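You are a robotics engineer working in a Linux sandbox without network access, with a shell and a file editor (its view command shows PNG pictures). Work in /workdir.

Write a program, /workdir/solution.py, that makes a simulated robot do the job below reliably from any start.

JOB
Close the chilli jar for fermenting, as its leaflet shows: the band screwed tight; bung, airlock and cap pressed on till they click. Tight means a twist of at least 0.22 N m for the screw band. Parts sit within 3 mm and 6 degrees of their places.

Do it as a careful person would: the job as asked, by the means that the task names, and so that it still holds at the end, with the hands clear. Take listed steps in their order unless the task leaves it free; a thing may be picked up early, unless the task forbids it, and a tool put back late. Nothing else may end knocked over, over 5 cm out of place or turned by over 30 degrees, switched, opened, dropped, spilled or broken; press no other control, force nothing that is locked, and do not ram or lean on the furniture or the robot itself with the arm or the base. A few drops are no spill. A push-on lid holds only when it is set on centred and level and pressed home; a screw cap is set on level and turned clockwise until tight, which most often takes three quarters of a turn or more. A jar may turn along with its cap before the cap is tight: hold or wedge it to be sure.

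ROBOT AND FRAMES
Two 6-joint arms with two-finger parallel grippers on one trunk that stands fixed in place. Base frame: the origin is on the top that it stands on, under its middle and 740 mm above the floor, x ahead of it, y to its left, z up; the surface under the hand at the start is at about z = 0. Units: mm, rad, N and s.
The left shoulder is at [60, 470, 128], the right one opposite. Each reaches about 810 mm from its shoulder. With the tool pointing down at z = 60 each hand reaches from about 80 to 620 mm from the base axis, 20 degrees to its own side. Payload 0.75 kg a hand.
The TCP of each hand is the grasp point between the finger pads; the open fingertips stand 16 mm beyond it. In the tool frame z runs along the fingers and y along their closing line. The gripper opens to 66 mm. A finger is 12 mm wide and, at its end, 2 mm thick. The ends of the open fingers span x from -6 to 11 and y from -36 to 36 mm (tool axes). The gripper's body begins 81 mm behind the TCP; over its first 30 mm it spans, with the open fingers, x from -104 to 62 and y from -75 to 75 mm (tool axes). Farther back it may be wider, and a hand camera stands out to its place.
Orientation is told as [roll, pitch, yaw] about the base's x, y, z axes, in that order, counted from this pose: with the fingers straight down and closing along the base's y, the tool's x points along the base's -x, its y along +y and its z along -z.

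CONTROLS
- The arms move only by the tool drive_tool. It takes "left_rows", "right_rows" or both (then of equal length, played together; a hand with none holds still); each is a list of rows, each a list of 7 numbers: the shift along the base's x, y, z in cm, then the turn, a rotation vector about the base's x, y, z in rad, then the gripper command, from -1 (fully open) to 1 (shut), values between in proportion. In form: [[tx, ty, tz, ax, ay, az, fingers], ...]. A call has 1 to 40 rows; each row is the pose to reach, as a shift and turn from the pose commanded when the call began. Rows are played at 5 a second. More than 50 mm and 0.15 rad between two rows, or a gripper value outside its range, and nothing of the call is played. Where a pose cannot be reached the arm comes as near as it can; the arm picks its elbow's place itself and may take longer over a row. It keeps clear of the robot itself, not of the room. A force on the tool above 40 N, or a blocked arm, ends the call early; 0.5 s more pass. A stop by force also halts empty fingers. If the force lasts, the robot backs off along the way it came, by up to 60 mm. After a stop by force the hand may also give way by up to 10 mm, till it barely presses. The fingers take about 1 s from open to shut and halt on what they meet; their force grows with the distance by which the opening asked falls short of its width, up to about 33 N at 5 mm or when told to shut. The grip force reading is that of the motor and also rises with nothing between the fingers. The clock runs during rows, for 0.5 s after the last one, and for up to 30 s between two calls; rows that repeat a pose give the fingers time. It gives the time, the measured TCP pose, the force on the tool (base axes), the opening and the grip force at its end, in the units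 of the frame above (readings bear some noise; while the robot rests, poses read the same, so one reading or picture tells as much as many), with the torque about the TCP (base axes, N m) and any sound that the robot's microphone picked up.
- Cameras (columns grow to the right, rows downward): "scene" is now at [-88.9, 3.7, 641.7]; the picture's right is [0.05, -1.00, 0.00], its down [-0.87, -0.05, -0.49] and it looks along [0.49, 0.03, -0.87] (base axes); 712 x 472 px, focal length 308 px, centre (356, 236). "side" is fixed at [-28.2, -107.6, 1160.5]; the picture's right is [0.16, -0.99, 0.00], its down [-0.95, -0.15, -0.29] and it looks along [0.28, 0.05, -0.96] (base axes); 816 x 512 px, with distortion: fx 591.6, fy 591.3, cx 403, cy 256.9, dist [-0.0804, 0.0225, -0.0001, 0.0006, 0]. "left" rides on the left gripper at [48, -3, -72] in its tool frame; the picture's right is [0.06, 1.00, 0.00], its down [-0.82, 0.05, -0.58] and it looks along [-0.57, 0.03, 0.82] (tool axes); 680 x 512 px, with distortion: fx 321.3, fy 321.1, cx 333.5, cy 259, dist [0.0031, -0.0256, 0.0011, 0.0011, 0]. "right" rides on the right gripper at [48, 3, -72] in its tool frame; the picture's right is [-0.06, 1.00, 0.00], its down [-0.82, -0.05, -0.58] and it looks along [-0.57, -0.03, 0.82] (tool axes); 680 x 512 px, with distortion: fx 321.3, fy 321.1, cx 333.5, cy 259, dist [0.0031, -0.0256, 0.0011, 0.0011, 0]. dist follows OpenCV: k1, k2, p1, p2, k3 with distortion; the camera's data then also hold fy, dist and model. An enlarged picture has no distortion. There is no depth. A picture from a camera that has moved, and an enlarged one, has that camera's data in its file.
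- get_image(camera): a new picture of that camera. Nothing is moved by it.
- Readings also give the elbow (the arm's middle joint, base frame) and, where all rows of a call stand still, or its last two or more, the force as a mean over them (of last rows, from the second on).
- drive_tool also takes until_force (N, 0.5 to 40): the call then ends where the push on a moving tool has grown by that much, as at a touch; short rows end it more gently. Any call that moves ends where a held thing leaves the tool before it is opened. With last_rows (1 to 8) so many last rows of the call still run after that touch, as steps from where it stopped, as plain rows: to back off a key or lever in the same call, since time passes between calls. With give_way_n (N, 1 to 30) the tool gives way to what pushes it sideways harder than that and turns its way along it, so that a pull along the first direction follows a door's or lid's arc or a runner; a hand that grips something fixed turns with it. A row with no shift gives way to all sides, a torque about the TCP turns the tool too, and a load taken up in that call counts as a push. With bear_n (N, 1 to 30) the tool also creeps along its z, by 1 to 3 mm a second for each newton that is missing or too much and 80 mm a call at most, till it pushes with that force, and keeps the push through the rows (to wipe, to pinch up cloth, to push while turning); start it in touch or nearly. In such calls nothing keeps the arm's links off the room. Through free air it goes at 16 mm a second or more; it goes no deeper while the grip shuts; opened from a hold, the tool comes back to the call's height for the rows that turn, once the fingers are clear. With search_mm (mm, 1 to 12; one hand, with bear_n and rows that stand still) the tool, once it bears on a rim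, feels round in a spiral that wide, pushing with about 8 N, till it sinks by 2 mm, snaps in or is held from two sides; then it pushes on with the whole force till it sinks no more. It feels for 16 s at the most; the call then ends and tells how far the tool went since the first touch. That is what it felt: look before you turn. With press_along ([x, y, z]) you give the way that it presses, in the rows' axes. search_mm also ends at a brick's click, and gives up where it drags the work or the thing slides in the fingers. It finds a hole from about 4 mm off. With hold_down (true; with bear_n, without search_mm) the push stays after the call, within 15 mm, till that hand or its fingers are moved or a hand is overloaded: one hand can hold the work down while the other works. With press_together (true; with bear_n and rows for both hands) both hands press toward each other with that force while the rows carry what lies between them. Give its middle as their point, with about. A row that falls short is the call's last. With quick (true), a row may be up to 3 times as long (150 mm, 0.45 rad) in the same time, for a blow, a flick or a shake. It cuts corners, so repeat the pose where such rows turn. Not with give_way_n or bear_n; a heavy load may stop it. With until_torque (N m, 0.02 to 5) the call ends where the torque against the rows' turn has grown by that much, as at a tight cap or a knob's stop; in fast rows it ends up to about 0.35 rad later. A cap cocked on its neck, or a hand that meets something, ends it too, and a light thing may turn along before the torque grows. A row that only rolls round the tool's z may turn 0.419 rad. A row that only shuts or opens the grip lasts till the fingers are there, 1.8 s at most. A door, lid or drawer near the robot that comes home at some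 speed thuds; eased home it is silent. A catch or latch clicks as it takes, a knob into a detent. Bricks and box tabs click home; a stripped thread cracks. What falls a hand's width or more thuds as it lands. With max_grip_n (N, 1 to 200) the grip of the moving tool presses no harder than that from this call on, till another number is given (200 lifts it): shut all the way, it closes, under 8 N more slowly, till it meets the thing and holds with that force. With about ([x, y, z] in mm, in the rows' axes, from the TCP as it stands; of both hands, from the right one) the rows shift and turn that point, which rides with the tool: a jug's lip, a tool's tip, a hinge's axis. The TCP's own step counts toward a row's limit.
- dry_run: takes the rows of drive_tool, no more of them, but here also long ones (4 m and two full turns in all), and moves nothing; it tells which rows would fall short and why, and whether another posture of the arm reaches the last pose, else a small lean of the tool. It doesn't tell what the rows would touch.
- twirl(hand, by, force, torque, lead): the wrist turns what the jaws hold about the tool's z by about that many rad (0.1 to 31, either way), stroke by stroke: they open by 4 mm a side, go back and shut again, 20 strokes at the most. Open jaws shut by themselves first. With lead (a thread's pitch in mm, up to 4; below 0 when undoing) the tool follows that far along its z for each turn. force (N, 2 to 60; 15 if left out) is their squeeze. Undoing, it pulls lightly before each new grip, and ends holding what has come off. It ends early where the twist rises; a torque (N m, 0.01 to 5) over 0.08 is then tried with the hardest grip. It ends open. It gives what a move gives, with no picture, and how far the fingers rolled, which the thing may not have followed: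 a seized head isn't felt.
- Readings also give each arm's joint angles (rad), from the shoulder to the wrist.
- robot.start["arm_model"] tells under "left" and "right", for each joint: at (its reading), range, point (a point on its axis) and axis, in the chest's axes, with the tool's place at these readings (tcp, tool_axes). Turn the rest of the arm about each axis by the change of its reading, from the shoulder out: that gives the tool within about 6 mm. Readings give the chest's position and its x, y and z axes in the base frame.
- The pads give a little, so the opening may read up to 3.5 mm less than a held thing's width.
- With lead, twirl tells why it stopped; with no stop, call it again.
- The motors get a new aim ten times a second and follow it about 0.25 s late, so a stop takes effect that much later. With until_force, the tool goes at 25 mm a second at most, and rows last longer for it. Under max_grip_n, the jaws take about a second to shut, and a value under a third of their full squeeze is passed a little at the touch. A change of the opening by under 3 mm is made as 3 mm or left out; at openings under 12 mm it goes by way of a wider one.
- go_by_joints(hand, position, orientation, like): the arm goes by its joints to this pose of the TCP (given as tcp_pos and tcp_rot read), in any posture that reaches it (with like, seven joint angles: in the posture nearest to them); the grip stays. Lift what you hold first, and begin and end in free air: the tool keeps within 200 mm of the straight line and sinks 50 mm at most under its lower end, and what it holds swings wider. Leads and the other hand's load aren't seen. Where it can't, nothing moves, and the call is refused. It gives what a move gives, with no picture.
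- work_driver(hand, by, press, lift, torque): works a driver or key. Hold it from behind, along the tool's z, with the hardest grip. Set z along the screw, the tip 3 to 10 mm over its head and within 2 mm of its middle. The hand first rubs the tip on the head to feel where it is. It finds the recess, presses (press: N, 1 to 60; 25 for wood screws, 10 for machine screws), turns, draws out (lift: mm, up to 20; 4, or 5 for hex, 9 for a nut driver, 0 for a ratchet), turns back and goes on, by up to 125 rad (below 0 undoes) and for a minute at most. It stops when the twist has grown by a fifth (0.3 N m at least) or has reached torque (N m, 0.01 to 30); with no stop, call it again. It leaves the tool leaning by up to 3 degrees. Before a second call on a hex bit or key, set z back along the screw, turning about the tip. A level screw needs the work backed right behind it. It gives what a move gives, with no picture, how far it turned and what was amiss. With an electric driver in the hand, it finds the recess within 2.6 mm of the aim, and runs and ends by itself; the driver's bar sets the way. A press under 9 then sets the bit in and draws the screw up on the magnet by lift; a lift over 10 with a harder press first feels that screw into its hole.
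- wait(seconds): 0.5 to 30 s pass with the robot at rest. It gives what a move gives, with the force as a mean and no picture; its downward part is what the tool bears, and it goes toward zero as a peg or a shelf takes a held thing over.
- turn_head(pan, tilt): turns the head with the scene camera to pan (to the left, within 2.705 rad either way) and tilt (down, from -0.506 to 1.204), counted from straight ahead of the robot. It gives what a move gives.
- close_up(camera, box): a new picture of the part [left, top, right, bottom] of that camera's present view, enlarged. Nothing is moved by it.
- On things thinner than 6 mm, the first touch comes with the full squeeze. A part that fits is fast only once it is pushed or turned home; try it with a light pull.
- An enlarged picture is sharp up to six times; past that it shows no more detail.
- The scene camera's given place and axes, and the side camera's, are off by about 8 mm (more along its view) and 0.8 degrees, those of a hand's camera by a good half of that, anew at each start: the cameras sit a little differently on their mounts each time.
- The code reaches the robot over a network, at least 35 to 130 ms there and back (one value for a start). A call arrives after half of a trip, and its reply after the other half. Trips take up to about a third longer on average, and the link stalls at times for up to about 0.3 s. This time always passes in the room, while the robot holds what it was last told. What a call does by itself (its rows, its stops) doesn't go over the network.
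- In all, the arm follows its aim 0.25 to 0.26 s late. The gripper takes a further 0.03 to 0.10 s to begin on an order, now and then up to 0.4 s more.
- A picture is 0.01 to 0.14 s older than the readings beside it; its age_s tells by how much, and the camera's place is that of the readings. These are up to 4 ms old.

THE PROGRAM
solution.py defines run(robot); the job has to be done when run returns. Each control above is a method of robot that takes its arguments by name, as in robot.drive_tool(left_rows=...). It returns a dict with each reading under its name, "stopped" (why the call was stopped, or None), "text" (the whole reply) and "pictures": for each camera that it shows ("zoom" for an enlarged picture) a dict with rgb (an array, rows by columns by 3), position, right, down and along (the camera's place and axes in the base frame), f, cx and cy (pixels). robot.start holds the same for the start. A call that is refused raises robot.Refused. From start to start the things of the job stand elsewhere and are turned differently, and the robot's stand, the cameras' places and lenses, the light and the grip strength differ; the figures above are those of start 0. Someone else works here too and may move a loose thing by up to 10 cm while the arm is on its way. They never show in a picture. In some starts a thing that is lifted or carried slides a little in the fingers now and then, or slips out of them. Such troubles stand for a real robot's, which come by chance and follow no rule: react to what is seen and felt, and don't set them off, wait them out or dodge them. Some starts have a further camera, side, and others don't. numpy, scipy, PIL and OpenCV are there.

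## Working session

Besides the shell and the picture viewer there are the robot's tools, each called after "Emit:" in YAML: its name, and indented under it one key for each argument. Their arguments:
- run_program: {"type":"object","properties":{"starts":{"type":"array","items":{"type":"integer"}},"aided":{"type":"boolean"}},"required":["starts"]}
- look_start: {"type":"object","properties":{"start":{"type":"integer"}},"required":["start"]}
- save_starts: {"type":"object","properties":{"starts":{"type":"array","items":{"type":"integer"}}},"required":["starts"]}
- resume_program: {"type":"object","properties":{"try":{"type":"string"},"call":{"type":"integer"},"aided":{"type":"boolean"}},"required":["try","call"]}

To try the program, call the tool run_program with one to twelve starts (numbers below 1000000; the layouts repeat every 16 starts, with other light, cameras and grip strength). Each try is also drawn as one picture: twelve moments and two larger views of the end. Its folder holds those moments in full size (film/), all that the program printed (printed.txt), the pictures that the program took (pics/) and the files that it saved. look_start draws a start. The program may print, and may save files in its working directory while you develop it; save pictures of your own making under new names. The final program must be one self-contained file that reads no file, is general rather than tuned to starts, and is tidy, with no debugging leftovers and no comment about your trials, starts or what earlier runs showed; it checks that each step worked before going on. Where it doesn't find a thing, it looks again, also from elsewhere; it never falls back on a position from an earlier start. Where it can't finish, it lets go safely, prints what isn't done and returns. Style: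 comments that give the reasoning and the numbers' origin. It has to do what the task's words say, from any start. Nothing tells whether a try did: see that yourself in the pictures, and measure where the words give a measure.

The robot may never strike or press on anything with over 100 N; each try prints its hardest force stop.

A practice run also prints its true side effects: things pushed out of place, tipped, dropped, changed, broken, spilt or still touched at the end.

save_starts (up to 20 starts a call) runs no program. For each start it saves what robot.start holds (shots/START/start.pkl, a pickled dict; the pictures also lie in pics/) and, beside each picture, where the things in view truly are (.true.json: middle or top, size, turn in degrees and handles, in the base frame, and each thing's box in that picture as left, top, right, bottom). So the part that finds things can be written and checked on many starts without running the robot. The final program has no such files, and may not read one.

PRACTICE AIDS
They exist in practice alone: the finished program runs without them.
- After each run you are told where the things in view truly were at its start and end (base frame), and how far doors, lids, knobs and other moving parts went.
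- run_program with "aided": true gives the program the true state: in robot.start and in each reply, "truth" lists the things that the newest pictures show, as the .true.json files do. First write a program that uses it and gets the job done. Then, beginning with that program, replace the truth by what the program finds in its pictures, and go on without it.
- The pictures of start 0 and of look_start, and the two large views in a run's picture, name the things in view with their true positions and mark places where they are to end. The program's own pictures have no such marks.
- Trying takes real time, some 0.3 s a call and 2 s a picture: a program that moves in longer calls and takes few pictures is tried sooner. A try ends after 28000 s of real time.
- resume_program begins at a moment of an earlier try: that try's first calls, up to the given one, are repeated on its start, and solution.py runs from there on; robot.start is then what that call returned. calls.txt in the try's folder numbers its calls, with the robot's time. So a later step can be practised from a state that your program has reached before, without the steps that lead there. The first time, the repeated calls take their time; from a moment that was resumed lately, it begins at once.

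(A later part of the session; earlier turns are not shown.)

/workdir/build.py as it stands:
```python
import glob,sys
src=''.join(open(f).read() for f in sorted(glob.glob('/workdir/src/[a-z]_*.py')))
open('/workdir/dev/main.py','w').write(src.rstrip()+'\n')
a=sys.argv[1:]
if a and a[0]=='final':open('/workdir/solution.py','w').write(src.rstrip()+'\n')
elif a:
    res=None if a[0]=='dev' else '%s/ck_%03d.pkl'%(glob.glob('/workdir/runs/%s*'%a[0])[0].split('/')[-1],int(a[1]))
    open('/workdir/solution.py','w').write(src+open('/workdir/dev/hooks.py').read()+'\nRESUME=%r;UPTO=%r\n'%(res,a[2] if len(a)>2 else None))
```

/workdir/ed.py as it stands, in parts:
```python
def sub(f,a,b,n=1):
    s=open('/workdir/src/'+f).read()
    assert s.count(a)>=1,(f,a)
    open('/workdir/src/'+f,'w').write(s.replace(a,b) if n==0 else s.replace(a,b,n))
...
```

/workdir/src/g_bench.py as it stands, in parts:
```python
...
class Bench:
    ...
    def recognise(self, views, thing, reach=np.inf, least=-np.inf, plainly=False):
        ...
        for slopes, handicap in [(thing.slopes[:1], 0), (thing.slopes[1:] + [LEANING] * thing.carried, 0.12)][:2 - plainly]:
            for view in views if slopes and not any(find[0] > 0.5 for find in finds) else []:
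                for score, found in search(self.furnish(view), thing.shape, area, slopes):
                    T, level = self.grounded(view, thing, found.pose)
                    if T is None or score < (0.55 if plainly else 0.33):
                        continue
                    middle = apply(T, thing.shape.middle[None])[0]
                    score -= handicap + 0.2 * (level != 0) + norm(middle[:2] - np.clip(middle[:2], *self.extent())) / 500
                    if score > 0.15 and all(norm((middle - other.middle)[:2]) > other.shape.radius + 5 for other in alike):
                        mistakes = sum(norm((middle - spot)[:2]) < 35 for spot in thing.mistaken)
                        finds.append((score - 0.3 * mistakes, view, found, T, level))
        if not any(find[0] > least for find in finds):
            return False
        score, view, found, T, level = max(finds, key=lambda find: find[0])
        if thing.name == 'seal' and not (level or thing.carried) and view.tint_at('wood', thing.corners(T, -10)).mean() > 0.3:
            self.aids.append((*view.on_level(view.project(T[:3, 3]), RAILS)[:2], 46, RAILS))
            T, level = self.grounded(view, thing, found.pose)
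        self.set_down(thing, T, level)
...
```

View /workdir/tmp/a.png

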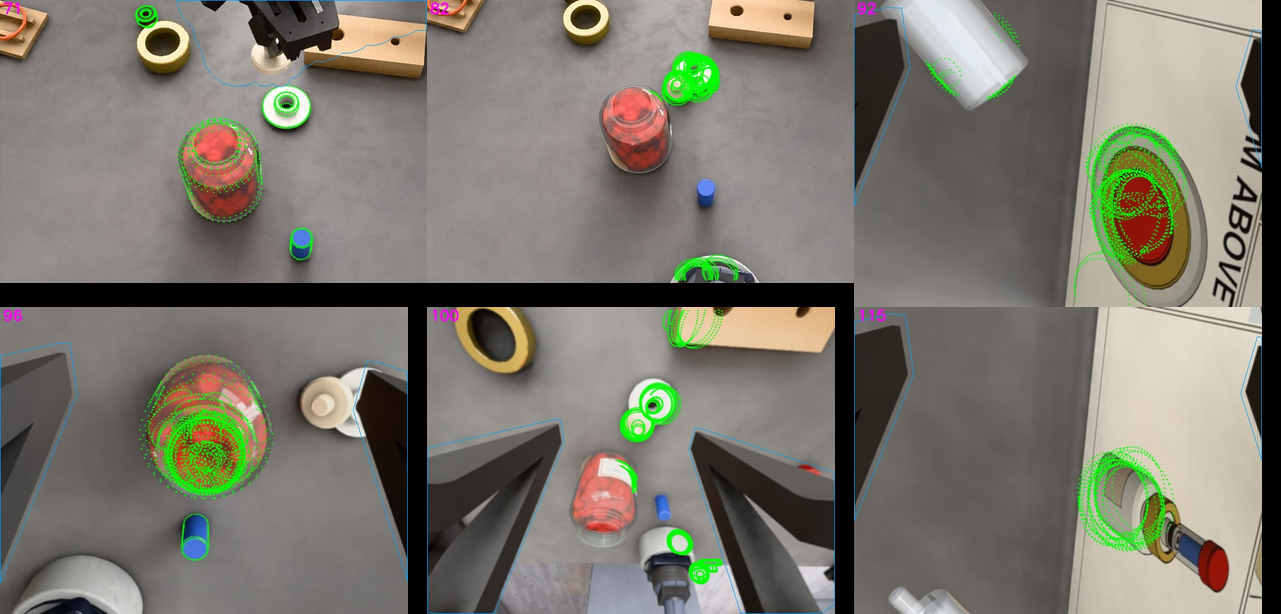

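```bash
cd /workdir && sed -n 49,700p runs/052_start110/log.txt | grep -a -v "^  v" | cut -c1-170 | head -40; grep -a "^  v82 weight\|^  v100 weight" runs/052_start110/log.txt | grep -a -v nofit | head -70 | cut -c1-130
```

```text
STEP weight t 136.2 cpu 2
FIND weight [185.77  91.67   0.  ]
  #80 t140 l n14 [135.37 325.07  75.05]  p [324.8, 412.3, 310.5] F [6.8, -2.2, 4.1] T [-0.03, -0.07, -0.09] w 14.1 0.0
  #81 t141 l n6 [-23.13  62.42   7.2 ]  p [302.4, 474.6, 318.6] F [5.5, -0.8, 5.1] T [0.06, -0.07, 0.06] w 14.1 0.1
  #89 t165 l n2 [0. 0. 0.]  p [300.7, 475.7, 317.4] F [3.0, 0.4, 2.8] T [-0.04, 0.06, -0.05] w 65.7 0.1
  #90 t169 l n17 [ 197.81 -166.88 -136.94]  p [495.2, 311.1, 175.8] F [-11.2, 5.4, -3.1] T [0.0, 0.01, 0.11] w 65.7 0.0
  #91 t170 l n5 [  8.17 -33.47 -41.03]  p [505.1, 277.8, 136.9] F [-5.6, 4.2, 0.6] T [-0.12, -0.07, 0.11] w 65.7 0.0
  #93 t175 l n2 [0. 0. 0.]  p [505.0, 277.5, 136.4] F [-5.4, 3.2, 0.1] T [-0.1, -0.06, 0.06] w 65.7 0.0
  #94 t178 l n11 [-216.84 -121.04   87.71]  p [292.1, 151.1, 220.9] F [5.1, -10.3, 3.0] T [-0.07, -0.05, -0.13] w 65.7 0.1
  #95 t180 l n6 [-82.61   0.15  11.52]  p [208.4, 152.6, 234.7] F [3.5, -8.6, 2.6] T [-0.04, 0.07, -0.14] w 65.7 0.0
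  #97 t182 l n2 [0. 0. 0.]  p [208.2, 153.1, 234.5] F [3.5, -9.3, 3.0] T [0.0, 0.02, -0.09] w 65.7 0.0
  #98 t185 l n12 [ 81.93 -56.37 -58.21]  p [285.6, 100.7, 175.5] F [-6.1, 10.2, -3.3] T [0.07, -0.01, 0.13] w 65.7 0.0
  #99 t187 l n6 [ 20.94  -6.32 -28.18]  p [306.8, 92.1, 152.6] F [-0.5, -2.3, 3.4] T [0.09, 0.01, 0.09] w 65.7 0.1
FOUND weight [ 41. -20.  19.] [-0.68 -0.3  -0.67] 0.0
TROUBLE neither hand can bring the weight nearer to its seat
  #101 t192 l n4 [ 0.26  0.18 49.2 ]  p [307.5, 93.3, 185.5] F [-0.4, 0.9, -5.0] T [-0.12, -0.11, 0.07] w 65.7 0.0
CHECKPOINT 101 call 101
  v82 weight sup 0.33 sh 0.80 at [258.5  77.4  -3.3] ax [-0.1 -0.  57.3] d [-1.8 -0.2  1.5]
  v82 weight like 0.23
  v82 weight sup 0.47 sh 0.23 at [284.8  60.6  -3.1] ax [ 0.   0.  57.3] d [ 1.2 -0.1  2. ]
  v82 weight sup 0.29 sh 0.82 at [266.3  52.5  -2.4] ax [-0.1 -0.  57.3] d [-0.9 -0.3  0. ]
  v82 weight like 0.08
  v82 weight sup 0.35 sh 0.51 at [273.4  57.   -6.6] ax [-0.2 -0.2 57.3] d [1.3 5.1 0.3]
  v82 weight like 0.03
  v82 weight sup 0.29 sh 0.49 at [293.1  64.2  -1.4] ax [ 0.2  0.2 57.3] d [-0.1 -2.3 -0.7]
  v82 weight like 0.03
  v82 weight sup 0.48 sh 1.00 at [255.1  76.1  17.8] ax [ 41.5 -10.3 -38.1] d [-1.1 -0.4  1.7]
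  v82 weight like 0.64
  v82 weight sup 0.45 sh 1.00 at [256.   77.1  16.8] ax [ 39.  -17.7 -38.1] d [ 0.2 -1.2  1.4]
  v82 weight like 0.61
  v82 weight sup 0.42 sh 1.00 at [256.3  78.1  16.5] ax [ 35.3 -24.5 -37.9] d [-0.1 -1.7  1.4]
  v82 weight like 0.59
  v82 weight sup 0.45 sh 1.00 at [256.  74.  16.] ax [ 41.5  10.4 -38.1] d [-0.6 -0.5 -0.4]
  v82 weight like 0.57
  v82 weight sup 0.33 sh 0.62 at [280.1  52.5  15.4] ax [ 42.4   6.8 -38. ] d [-0.8  0.9 -0.7]
  v82 weight like 0.29
  v82 weight sup 0.28 sh 0.68 at [281.9  52.6  15.7] ax [ 40.7 -13.2 -38.1] d [1.2 0.4 0. ]
  v82 weight like 0.47
  v82 weight sup 0.34 sh 0.62 at [280.7  50.4  14.6] ax [ 38.3  19.9 -37.7] d [ 0.4 -0.4 -1.2]
  v82 weight like 0.12
  v82 weight sup 0.29 sh 0.73 at [281.6  52.1  16.5] ax [ 37.7 -20.2 -38.1] d [-0.7 -1.3  0.4]
  v82 weight like 0.43
  v82 weight sup 0.31 sh 0.89 at [274.3  47.2  18.1] ax [  0.3 -42.8 -38.1] d [ 1.6  0.5 -0.4]
  v82 weight like 0.41
  v82 weight sup 0.28 sh 1.00 at [273.8  50.   23.2] ax [ 42.7  -1.8 -38.2] d [ 0.3 -0.4 -0.7]
  v82 weight like 0.36
  v82 weight sup 0.30 sh 0.87 at [271.6  47.5  16.8] ax [ -7.4 -42.1 -38.2] d [0.8 0.9 0.3]
  v82 weight like 0.33
  v82 weight sup 0.44 sh 1.00 at [258.3  80.3  13.4] ax [ 28.8 -32.4 -37.4] d [ 1.   3.9 -1.6]
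  v82 weight like 0.44
  v82 weight sup 0.28 sh 0.76 at [279.5  50.1  18.1] ax [ 42.6  -3.3 -38.1] d [ 1.9 -0.8 -1. ]
  v82 weight like 0.38
  v82 weight sup 0.28 sh 0.80 at [276.3  49.9  18.8] ax [ 40.4 -14.  -38.2] d [ 0.4 -2.1  0.7]
  v82 weight like 0.31
  v82 weight sup 0.29 sh 0.86 at [278.7  51.7  20.5] ax [ 36.9 -21.5 -38.2] d [ 1.  -0.9  2.1]
  v82 weight like 0.42
  v82 weight sup 0.29 sh 0.82 at [275.1  47.8  11.1] ax [ -9.3 -41.6 -38.3] d [1.8 0.3 0.2]
  v82 weight like 0.29
  v82 weight sup 0.38 sh 0.61 at [32.8 19.9 10.1] ax [ 37.7  20.2 -38.2] d [-1.  -0.7 -0.5]
  v82 weight like 0.04
  v82 weight sup 0.38 sh 0.69 at [35.4 16.7 11.2] ax [ 42.7  -2.2 -38.2] d [ 0.5 -1.2  0. ]
  v82 weight like 0.03
  v82 weight sup 0.38 sh 0.66 at [33.1 23.7 10.5] ax [ 41.3  11.  -38.2] d [ 0.1  1.1 -0.1]
  v82 weight like 0.03
  v82 weight sup 0.34 sh 0.73 at [40.9 -2.8 12.9] ax [ 41.8  -8.7 -38.2] d [-0.5 -0.9  0.1]
  v82 weight like 0.05
  v82 weight sup 0.31 sh 0.59 at [279.   67.4  14.5] ax [ 42.9   3.4 -37.9] d [-2.5  0.5 -2.3]
  v82 weight like 0.09
  v82 weight sup 0.27 sh 0.74 at [283.7  66.5  18. ] ax [ 38.4  18.8 -38.1] d [ 1.  -0.8  0.9]
  v82 weight like 0.13
  v82 weight sup 0.32 sh 0.68 at [287.2  54.   15.6] ax [  8.1  41.9 -38.2] d [ 1.4 -3.8 -0.1]
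  v82 weight like 0.03
  v82 weight sup 0.32 sh 0.79 at [278.1  67.3  16.9] ax [ 42.6  -4.4 -38.1] d [-2.7 -0.2  0.5]
  v82 weight like 0.04
  v82 weight sup 0.68 sh 0.06 at [218.9 106.4  20.9] ax [ 40.9  12.5 -38.2] d [-0.5  0.3 -0.2]
  v82 weight sup 0.65 sh 0.06 at [227.2 110.5   7.2] ax [ -9.6 -20.   52.8] d [-0.   1.2  0.1]
  v100 weight sup 0.30 sh 0.93 at [261.3  74.9   7.4] ax [ 0.1  0.1 57.3] d [ 3.4 -0.5  7.5]
  v100 weight like 0.46
  v100 weight sup 0.12 sh 0.73 at [362.   33.3  -0.3] ax [ 0.   0.1 57.3] d [1.6 1.1 2.8]
  v100 weight like 0.26
  v100 weight sup 0.43 sh 0.17 at [175.5  88.5   4.7] ax [ 0.  -0.1 57.3] d [-4.1 -0.4  3.3]
  v100 weight sup 0.16 sh 1.00 at [ -72.7 -113.1    6.5] ax [-0.1  0.  57.3] d [-3.1  0.5  0.7]
  v100 weight like 0.10
  v100 weight sup 0.17 sh 0.83 at [293.5  61.    5.3] ax [ 0.1  0.1 57.3] d [ 0.6 -1.5  3.1]
  v100 weight like 0.11
  v100 weight sup 0.22 sh 1.00 at [-70.5 -91.2   8.3] ax [ 0.   0.1 57.3] d [-0.1  2.4  1.7]
  v100 weight like 0.17
```

```bash
cd /workdir && cat src/c_vision.py
```

```text
# ---------------------------------------------------------------- seeing a part's edges

class View:
    """An undistorted picture, with the best known pose of its camera."""

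    def __init__(self, picture, camera, stance):
        self.camera, self.stance = camera, stance  # stance: the joint angles, or the head camera's pose
        self.f = picture['f']
        self.centre = np.array([picture['cx'], picture['cy']]) - 0.5  # cx, cy count from a pixel's corner
        self.rgb = picture['rgb']
        if picture.get('dist') is not None:
            ideal = np.array([[self.f, 0, self.centre[0]], [0, self.f, self.centre[1]], [0, 0, 1]])
            real = ideal.copy()
            real[1, 1] = picture.get('fy', self.f)
            self.rgb = cv2.undistort(self.rgb, real, np.array(picture['dist'], float), None, ideal)
        self.size = np.array(self.rgb.shape[1::-1])
        self.image = cv2.GaussianBlur(self.rgb.astype(np.float32), (0, 0), 0.7)
        self.pose = camera_pose(picture)
        self.blocked = np.zeros(self.rgb.shape[:2], np.uint8)  # pixels that the robot covers
        self.solids = []  # (shape, pose) of the parts that may stand in the way
        self.fields, self.tints = {}, {}

    @property
    def eye(self):
        return self.pose[:3, 3]

    def project(self, points):
        local = (points - self.eye) @ self.pose[:3, :3]
        return self.centre + self.f * local[..., :2] / np.maximum(local[..., 2:], 1)

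    def ray(self, pixels):
        plane = (pixels - self.centre) / self.f
        return np.concatenate([plane, np.ones_like(plane[..., :1])], -1) @ self.pose[:3, :3].T

    def on_level(self, pixels, height):
        ray = self.ray(pixels)
        return self.eye + ray * (height - self.eye[2]) / np.minimum(ray[..., 2:], -1e-3)

    def scale(self, point):
        """Pixels per mm at this point."""
        return self.f / max((point - self.eye) @ self.pose[:3, 2], 1)

    def shows(self, points, owner):
        """Which of these points of a shape are in the picture, and behind nothing but that shape."""
        pixels = self.project(points)
        seen = ((pixels > 4) & (pixels < self.size - 5)).all(-1)
        column, row = np.clip(np.round(pixels), 0, self.size - 1).astype(int).T
        seen &= self.blocked[row, column] == 0
        for shape, T in self.solids:
            if shape not in owner.members and seen.any():
                back = inv(T)
                seen[seen] = ~shape.hides(apply(back, points[seen]), apply(back, self.eye[None])[0])
        return seen

    def contrast(self, pixels, normals, half):
        """The colour step across each edge sample, at offsets of -half .. half pixels."""
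        line = pixels[:, None] + np.arange(-half - 1, half + 2)[:, None] * normals[:, None]
        strip = 0
        for side in (-2, 0, 2):
            at = (line + side * normals[:, None, ::-1] * [1, -1]).astype(np.float32)
            strip = strip + cv2.remap(self.image, at[..., 0], at[..., 1], cv2.INTER_LINEAR,
                                      borderMode=cv2.BORDER_REPLICATE)
        return norm(strip[:, 2:] - strip[:, :-2], axis=-1) / 3

    def field(self, blur):
        """Edge directions as (cos 2a, sin 2a), faded where the step is under some 8 grey levels."""
        if blur not in self.fields:
            smooth = cv2.GaussianBlur(self.image, (0, 0), blur)
            gx, gy = cv2.Sobel(smooth, -1, 1, 0) / 4, cv2.Sobel(smooth, -1, 0, 1) / 4
            power = (gx * gx + gy * gy).sum(-1) + (12 / blur) ** 2
            self.fields[blur] = np.stack([(gx * gx - gy * gy).sum(-1), 2 * (gx * gy).sum(-1)]) / power
        return self.fields[blur]

    def tint(self, colour):
        """How well each pixel has this colour (0 .. 1), judged against the grey mat around it."""
        if not self.tints:
            free = self.blocked == 0
            image = self.image + 4
            dull = np.ptp(image, axis=2) / image.max(2)
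            grey = np.median(image[free & (dull <= np.median(dull[free]))], axis=0)
            hue, saturation, value = cv2.split(cv2.cvtColor(image / grey, cv2.COLOR_RGB2HSV))
            # The mat's own brightness varies with sun and shade: take its median over 130 mm.
            shrink = min(31 / (130 * self.scale(self.on_level(self.size / 2, 0))), 1)
            small = cv2.resize(np.where(free, value, 1), None, fx=shrink, fy=shrink, interpolation=cv2.INTER_AREA)
            mat = cv2.medianBlur(np.clip(small * 80, 1, 255).astype(np.uint8), 31)
            light = value / cv2.resize(mat.astype(np.float32) / 80, value.shape[::-1])
            for name, (middle, width, least) in HUES.items():
                off = np.abs((hue - middle + 180) % 360 - 180)
                self.tints[name] = ramp(off, width + 5, width - 3) * ramp(saturation, least - 0.08, least + 0.08)
            self.tints['wood'] *= ramp(light, 0.6, 0.9)
            self.tints['white'] = ramp(light, 1.03, 1.35) * ramp(saturation, 0.4, 0.28)
            self.tints['black'] = ramp(light, 0.9, 0.35) * ramp(saturation * light, 0.3, 0.2)
            self.tints['mat'] = ramp(np.abs(np.log(light)), 0.5, 0.3) * ramp(saturation, 0.35, 0.25)
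        return self.tints[colour]

    def tint_at(self, colour, points):
        column, row = np.clip(np.round(self.project(points)), 0, self.size - 1).astype(int).T
        return self.tint(colour)[row, column]


# Hue and its half width in degrees, and the least saturation, as measured on the parts.
HUES = {'red': (0, 12, 0.33), 'orange': (16, 10, 0.38), 'wood': (31, 13, 0.22), 'yellow': (51, 9, 0.25),
        'blue': (225, 20, 0.35)}


def ramp(value, zero, one):
    return np.clip((value - zero) / (one - zero), 0, 1)


def camera_pose(picture):
    axes = np.stack([picture['right'], picture['down'], picture['along']], 1)
    return pose(Rotation.from_matrix(axes).as_matrix(), np.array(picture['position'], float))


def outline(view, shape, T):
    """The shape's visible edge samples at pose T: own coordinates, pixels and normals in the picture."""
    points, tangents = shape.edges(apply(inv(T), view.eye[None])[0])
    seen = view.shows(apply(T, points), shape)
    points, tangents = points[seen], tangents[seen]
    pixels = view.project(apply(T, points))
    along = unit(view.project(apply(T, points + 0.01 * tangents)) - pixels)
    return points, pixels, along[:, ::-1] * [-1, 1]


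def in_view(view, shape, T):
    """The share of the shape's outline that the view shows."""
    return view.shows(apply(T, shape.edges(apply(inv(T), view.eye[None])[0])[0]), shape).mean()


def slide(view, shape, T, reach, barred=np.zeros(3)):
    """Slide the outline by up to reach mm, but hardly along barred; return its best match and the pose there."""
    _, pixels, normals = outline(view, shape, T)
    if len(pixels) < 20:
        return -1.0, T
    scale = view.scale(T[:3, 3])
    n = int(reach * scale) + 1
    field = np.pad(view.field(max(1.5, round(scale / 2))), ((0, 0), (n, n), (n, n)))
    every = len(pixels) // 150 + 1
    steps, (across, down) = np.arange(-n, n + 1) / scale, barred @ view.pose[:3, :2]
    match = np.where(np.abs(across * steps + down * steps[:, None]) < 1.5, 0, -np.inf).astype(np.float32)
    for (x, y), (a, b) in zip(np.round(pixels[::every]).astype(int), normals[::every].astype(np.float32)):
        window = field[:, y:y + 2 * n + 1, x:x + 2 * n + 1]
        match = match + window[0] * (a * a - b * b) + window[1] * (2 * a * b)
    y, x = np.unravel_index(match.argmax(), match.shape)
    middle = apply(T, shape.middle[None])[0]
    there = view.eye + view.ray(view.project(middle) + [x - n, y - n]) * view.f / view.scale(middle)
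    return match.max() / len(pixels[::every]), shifted(T, there - middle)


def snap(slopes, contrast, stiffness, pull, spread, tries):
    """Find the small motion that lays the most edge samples on edges of the picture.

    slopes: pixels per unit of motion for each sample. The prior pulls toward the motion `pull`.
    Rings that lie close together are easily mistaken for each other, so many first guesses
    are annealed side by side and the best is kept.
    """
    before, at, after = contrast[:, :-2], contrast[:, 1:-1], contrast[:, 2:]
    half = at.shape[1] // 2
    index, sample = np.arange(at.shape[1]), np.arange(len(at))
    peak = (at > before) & (at >= after) & (at > 5)  # 5 grey levels is above the cameras' grain
    offset = index - half + 0.5 * (before - after) / np.minimum(before - 2 * at + after, -1e-6)
    strength = np.where(peak, at / (at + 15), 0)
    below = np.maximum.accumulate(np.where(peak, index, -999), 1)
    above = np.minimum.accumulate(np.where(peak, index, 999)[:, ::-1], 1)[:, ::-1]
    nearest = np.clip(np.where(index - below <= above - index, below, above), 0, 2 * half)
    strength = strength[sample[:, None], nearest]
    offset = np.where(strength > 0, offset[sample[:, None], nearest], 0)

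    n = len(stiffness)
    scatter = np.linalg.cholesky(inv(2 * slopes.T @ slopes / len(slopes) / spread ** 2 + stiffness))
    motion = np.random.default_rng(0).standard_normal((tries, n)) @ scatter.T
    motion[0] = 0
    squares = (slopes[:, :, None] * slopes[:, None, :]).reshape(len(slopes), -1)
    for sigma in [*np.geomspace(max(0.3 * spread, 1.5), 1, 8), 1]:
        shift = motion @ slopes.T
        k = np.clip(np.round(shift).astype(int) + half, 0, 2 * half)
        weight = strength[sample, k] * np.exp(-0.5 * np.minimum(((offset[sample, k] - shift) / sigma) ** 2, 50))
        # Neighbouring samples err alike, so ten of them count as one.
        gain = 0.1 / sigma ** 2
        score = 0.1 * weight.sum(1) - 0.5 * np.einsum('ki,ij,kj->k', motion - pull, stiffness, motion - pull)
        normal = gain * (weight @ squares).reshape(-1, n, n) + stiffness
        motion = np.linalg.solve(normal, (gain * (weight * offset[sample, k]) @ slopes + stiffness @ pull)[..., None])
        motion = motion[..., 0]
    best = score.argmax()
    return motion[best], weight[best].mean(), normal[best]


Fit = namedtuple('Fit', 'pose support sureness share')
NO_FIT = Fit(None, 0.0, None, 0.0)


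def fit(view, shape, guess, sigma):
    """Fit the shape's edges, from a guess that is within some 4 mm in the picture.

    sigma is the guess's doubt: along the shape's x, y, z, then about its x, y (and z, if that shows).
    The Fit holds the pose, the mean edge strength under the outline (0 .. 1), the information
    matrix of the pose in the same terms as sigma, and the share of the outline that is in view.
    """
    n, T = len(sigma), guess
    stiffness = np.diag(1 / np.square(sigma))
    scale = view.scale(apply(T, shape.middle[None])[0])
    for spread, tries in ((max(2 * scale, 2), 120), (max(0.7 * scale, 1), 50), (1, 1)):
        points, pixels, normals = outline(view, shape, T)
        if len(points) < 20:
            return NO_FIT
        motions = [points + 0.01 * e for e in (X, Y, Z)] + [points + 0.01 * np.cross(e / 100, points) for e in (X, Y, Z)]
        slopes = np.stack([((view.project(apply(T, p)) - pixels) * normals).sum(1) for p in motions], 1)
        slopes = (slopes * [100, 100, 100, 1e4, 1e4, 1e4])[:, :n]
        back = inv(T) @ guess
        pull = np.r_[back[:3, 3], rotvec(back[:3, :3])][:n]
        motion, support, sureness = snap(slopes, view.contrast(pixels, normals, int(3 * spread) + 5),
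                                         stiffness, pull, spread, tries)
        T = T @ pose(rot(np.r_[motion[3:], 0][:3]), motion[:3])
    return Fit(T, support, sureness, in_view(view, shape, T))


# ---------------------------------------------------------------- finding a part anywhere

# The table within the arms' reach, as a grid of 2 mm cells.
CELL = 2.0
GRID = np.stack(np.meshgrid(np.arange(-60, 560, CELL), np.arange(-420, 620, CELL), [0], indexing='ij'), -1)[:, :, 0]


def cell(points):
    index = np.round((points[..., :2] - GRID[0, 0, :2]) / CELL).astype(int)
    return tuple(np.moveaxis(np.clip(index, 0, np.array(GRID.shape[:2]) - 1), -1, 0))


def from_above(view, values, height):
    """Values given for each pixel, laid out on the grid as they lie at this height; 0 out of view."""
    pixels = view.project(GRID + Z * height).astype(np.float32)
    return cv2.remap((values * (view.blocked == 0)).astype(np.float32), pixels[..., 0], pixels[..., 1], cv2.INTER_LINEAR)


def blobs(view, shape, area):
    """The places in the area (a mask on the grid) where a patch of the shape's size and colour stands out most."""
    plan = from_above(view, view.tint(shape.colour), max(shape.height * 0.4, 10))
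    n = int(0.9 * shape.radius / CELL)
    disc = cv2.getStructuringElement(cv2.MORPH_ELLIPSE, (2 * n + 1, 2 * n + 1)).astype(np.float32)
    if shape.inside[:, :2].std() * np.sqrt(2) > 0.8 * shape.radius:
        disc = cv2.circle(disc, (n, n), int(0.6 * n), 0, -1)  # a ring
    score = (cv2.filter2D(plan, -1, disc / disc.sum()) - 0.9 * cv2.GaussianBlur(plan, (0, 0), 1.3 * n)) * area
    for _ in range(9 if shape.colour in ('black', 'white') else 5):  # shadows are black, too, and glare is white
        best = np.unravel_index(score.argmax(), score.shape)
        if score[best] < 0.04:
            return
        yield GRID[best]
        score[norm(GRID - GRID[best], axis=-1) < shape.radius + 4] = 0


def agreement(view, shape, T):
    """The outline's pixels, and how well the picture's edges run along it at each (-1 .. 1)."""
    _, pixels, normals = outline(view, shape, T)
    column, row = np.round(pixels).astype(int).T
    cos2, sin2 = view.field(max(1.5, round(view.scale(T[:3, 3]) / 3)))[:, row, column]
    a, b = normals.T
    return pixels, cos2 * (a * a - b * b) + sin2 * 2 * a * b


def likeness(view, shape, T):
    """How well the picture bears out the part at this pose: its edges' directions, and its colour."""
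    pixels, edges = agreement(view, shape, T)
    if len(pixels) < 20:
        return 0.0
    # The colour has to end at the outline: it is compared with a hem 4 mm outside.
    hull = cv2.convexHull(pixels.astype(np.float32))[:, 0]
    hem = np.linspace(hull, np.roll(hull, 1, 0), 4, endpoint=False).reshape(-1, 2)
    length = np.tile(norm(hull - np.roll(hull, 1, 0), axis=1), 4)
    hem += unit(hem - hull.mean(0)) * 4 * view.scale(T[:3, 3])
    column, row = np.clip(np.round(hem), 0, view.size - 1).astype(int).T
    tints = []
    for colour, points in shape.patches(apply(inv(T), view.eye[None])[0]):
        points = apply(T, points)[view.shows(apply(T, points), shape)]
        if len(points) >= 15:
            tints.append(view.tint_at(colour, points).mean() - np.average(view.tint(colour)[row, column], weights=length))
    return edges.mean() * np.clip(0.2 + 1.3 * max(tints, default=0.3), 0.1, 1.0)


def search(view, shape, area, slopes):
    """All plausible finds of the part, resting with its axis at one of these slopes, as (likeness, Fit)."""
    axes = directions(slopes, 24)
    for spot in blobs(view, shape, area):
        tried = [slide(view, shape, shape.resting(axis, spot), max(0.35 * shape.span, 18)) for axis in axes]
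        tried.sort(key=lambda each: -each[0])
        for match, T in tried[:4]:
            if match > 0.2 and match > 0.75 * tried[0][0]:
                depth = 8 + 4 * (view.camera != 'scene')
                # One that lies may point any way; one that leans may do so by any slope, too.
                turns = [0.02] * 2 if abs(T[2, 2]) > 0.99 else [0.15] * 2 if T[2, 2] > 0.9 else [0.15, 0.02]
                found = fit(view, shape, T, [depth] * 3 + turns)
                if found.share > 0.45:
                    yield likeness(view, shape, found.pose), found
```

```bash
cd /workdir && cat ed.py && cat > tmp/e.py <<'EOF'
from ed import *
sub('g_bench.py',"""                    if score > 0.15 and all(norm((middle - other.middle)[:2]) > other.shape.radius + 5 for other in alike):
""","""                    # A find on a thing of the same colour is that thing, unless this one may have fallen on its edge.
                    apart = min((norm((middle - other.middle)[:2]) - other.shape.radius for other in alike), default=np.inf)
                    if score > 0.15 and apart > (-5 if thing.carried else 5):
""")
EOF
PYTHONPATH=. python3 tmp/e.py && python3 build.py dev && python3 -c "import ast;ast.parse(open('solution.py').read())" && tail -3 solution.py
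```

```text
def sub(f,a,b,n=1):
    s=open('/workdir/src/'+f).read()
    assert s.count(a)>=1,(f,a)
    open('/workdir/src/'+f,'w').write(s.replace(a,b) if n==0 else s.replace(a,b,n))
def between(f,a,b,new):
    s=open('/workdir/src/'+f).read();i=s.index(a);j=s.index(b,i)
    open('/workdir/src/'+f,'w').write(s[:i]+new+s[j:])
Arm.play=_pl

RESUME=None;UPTO=None
```

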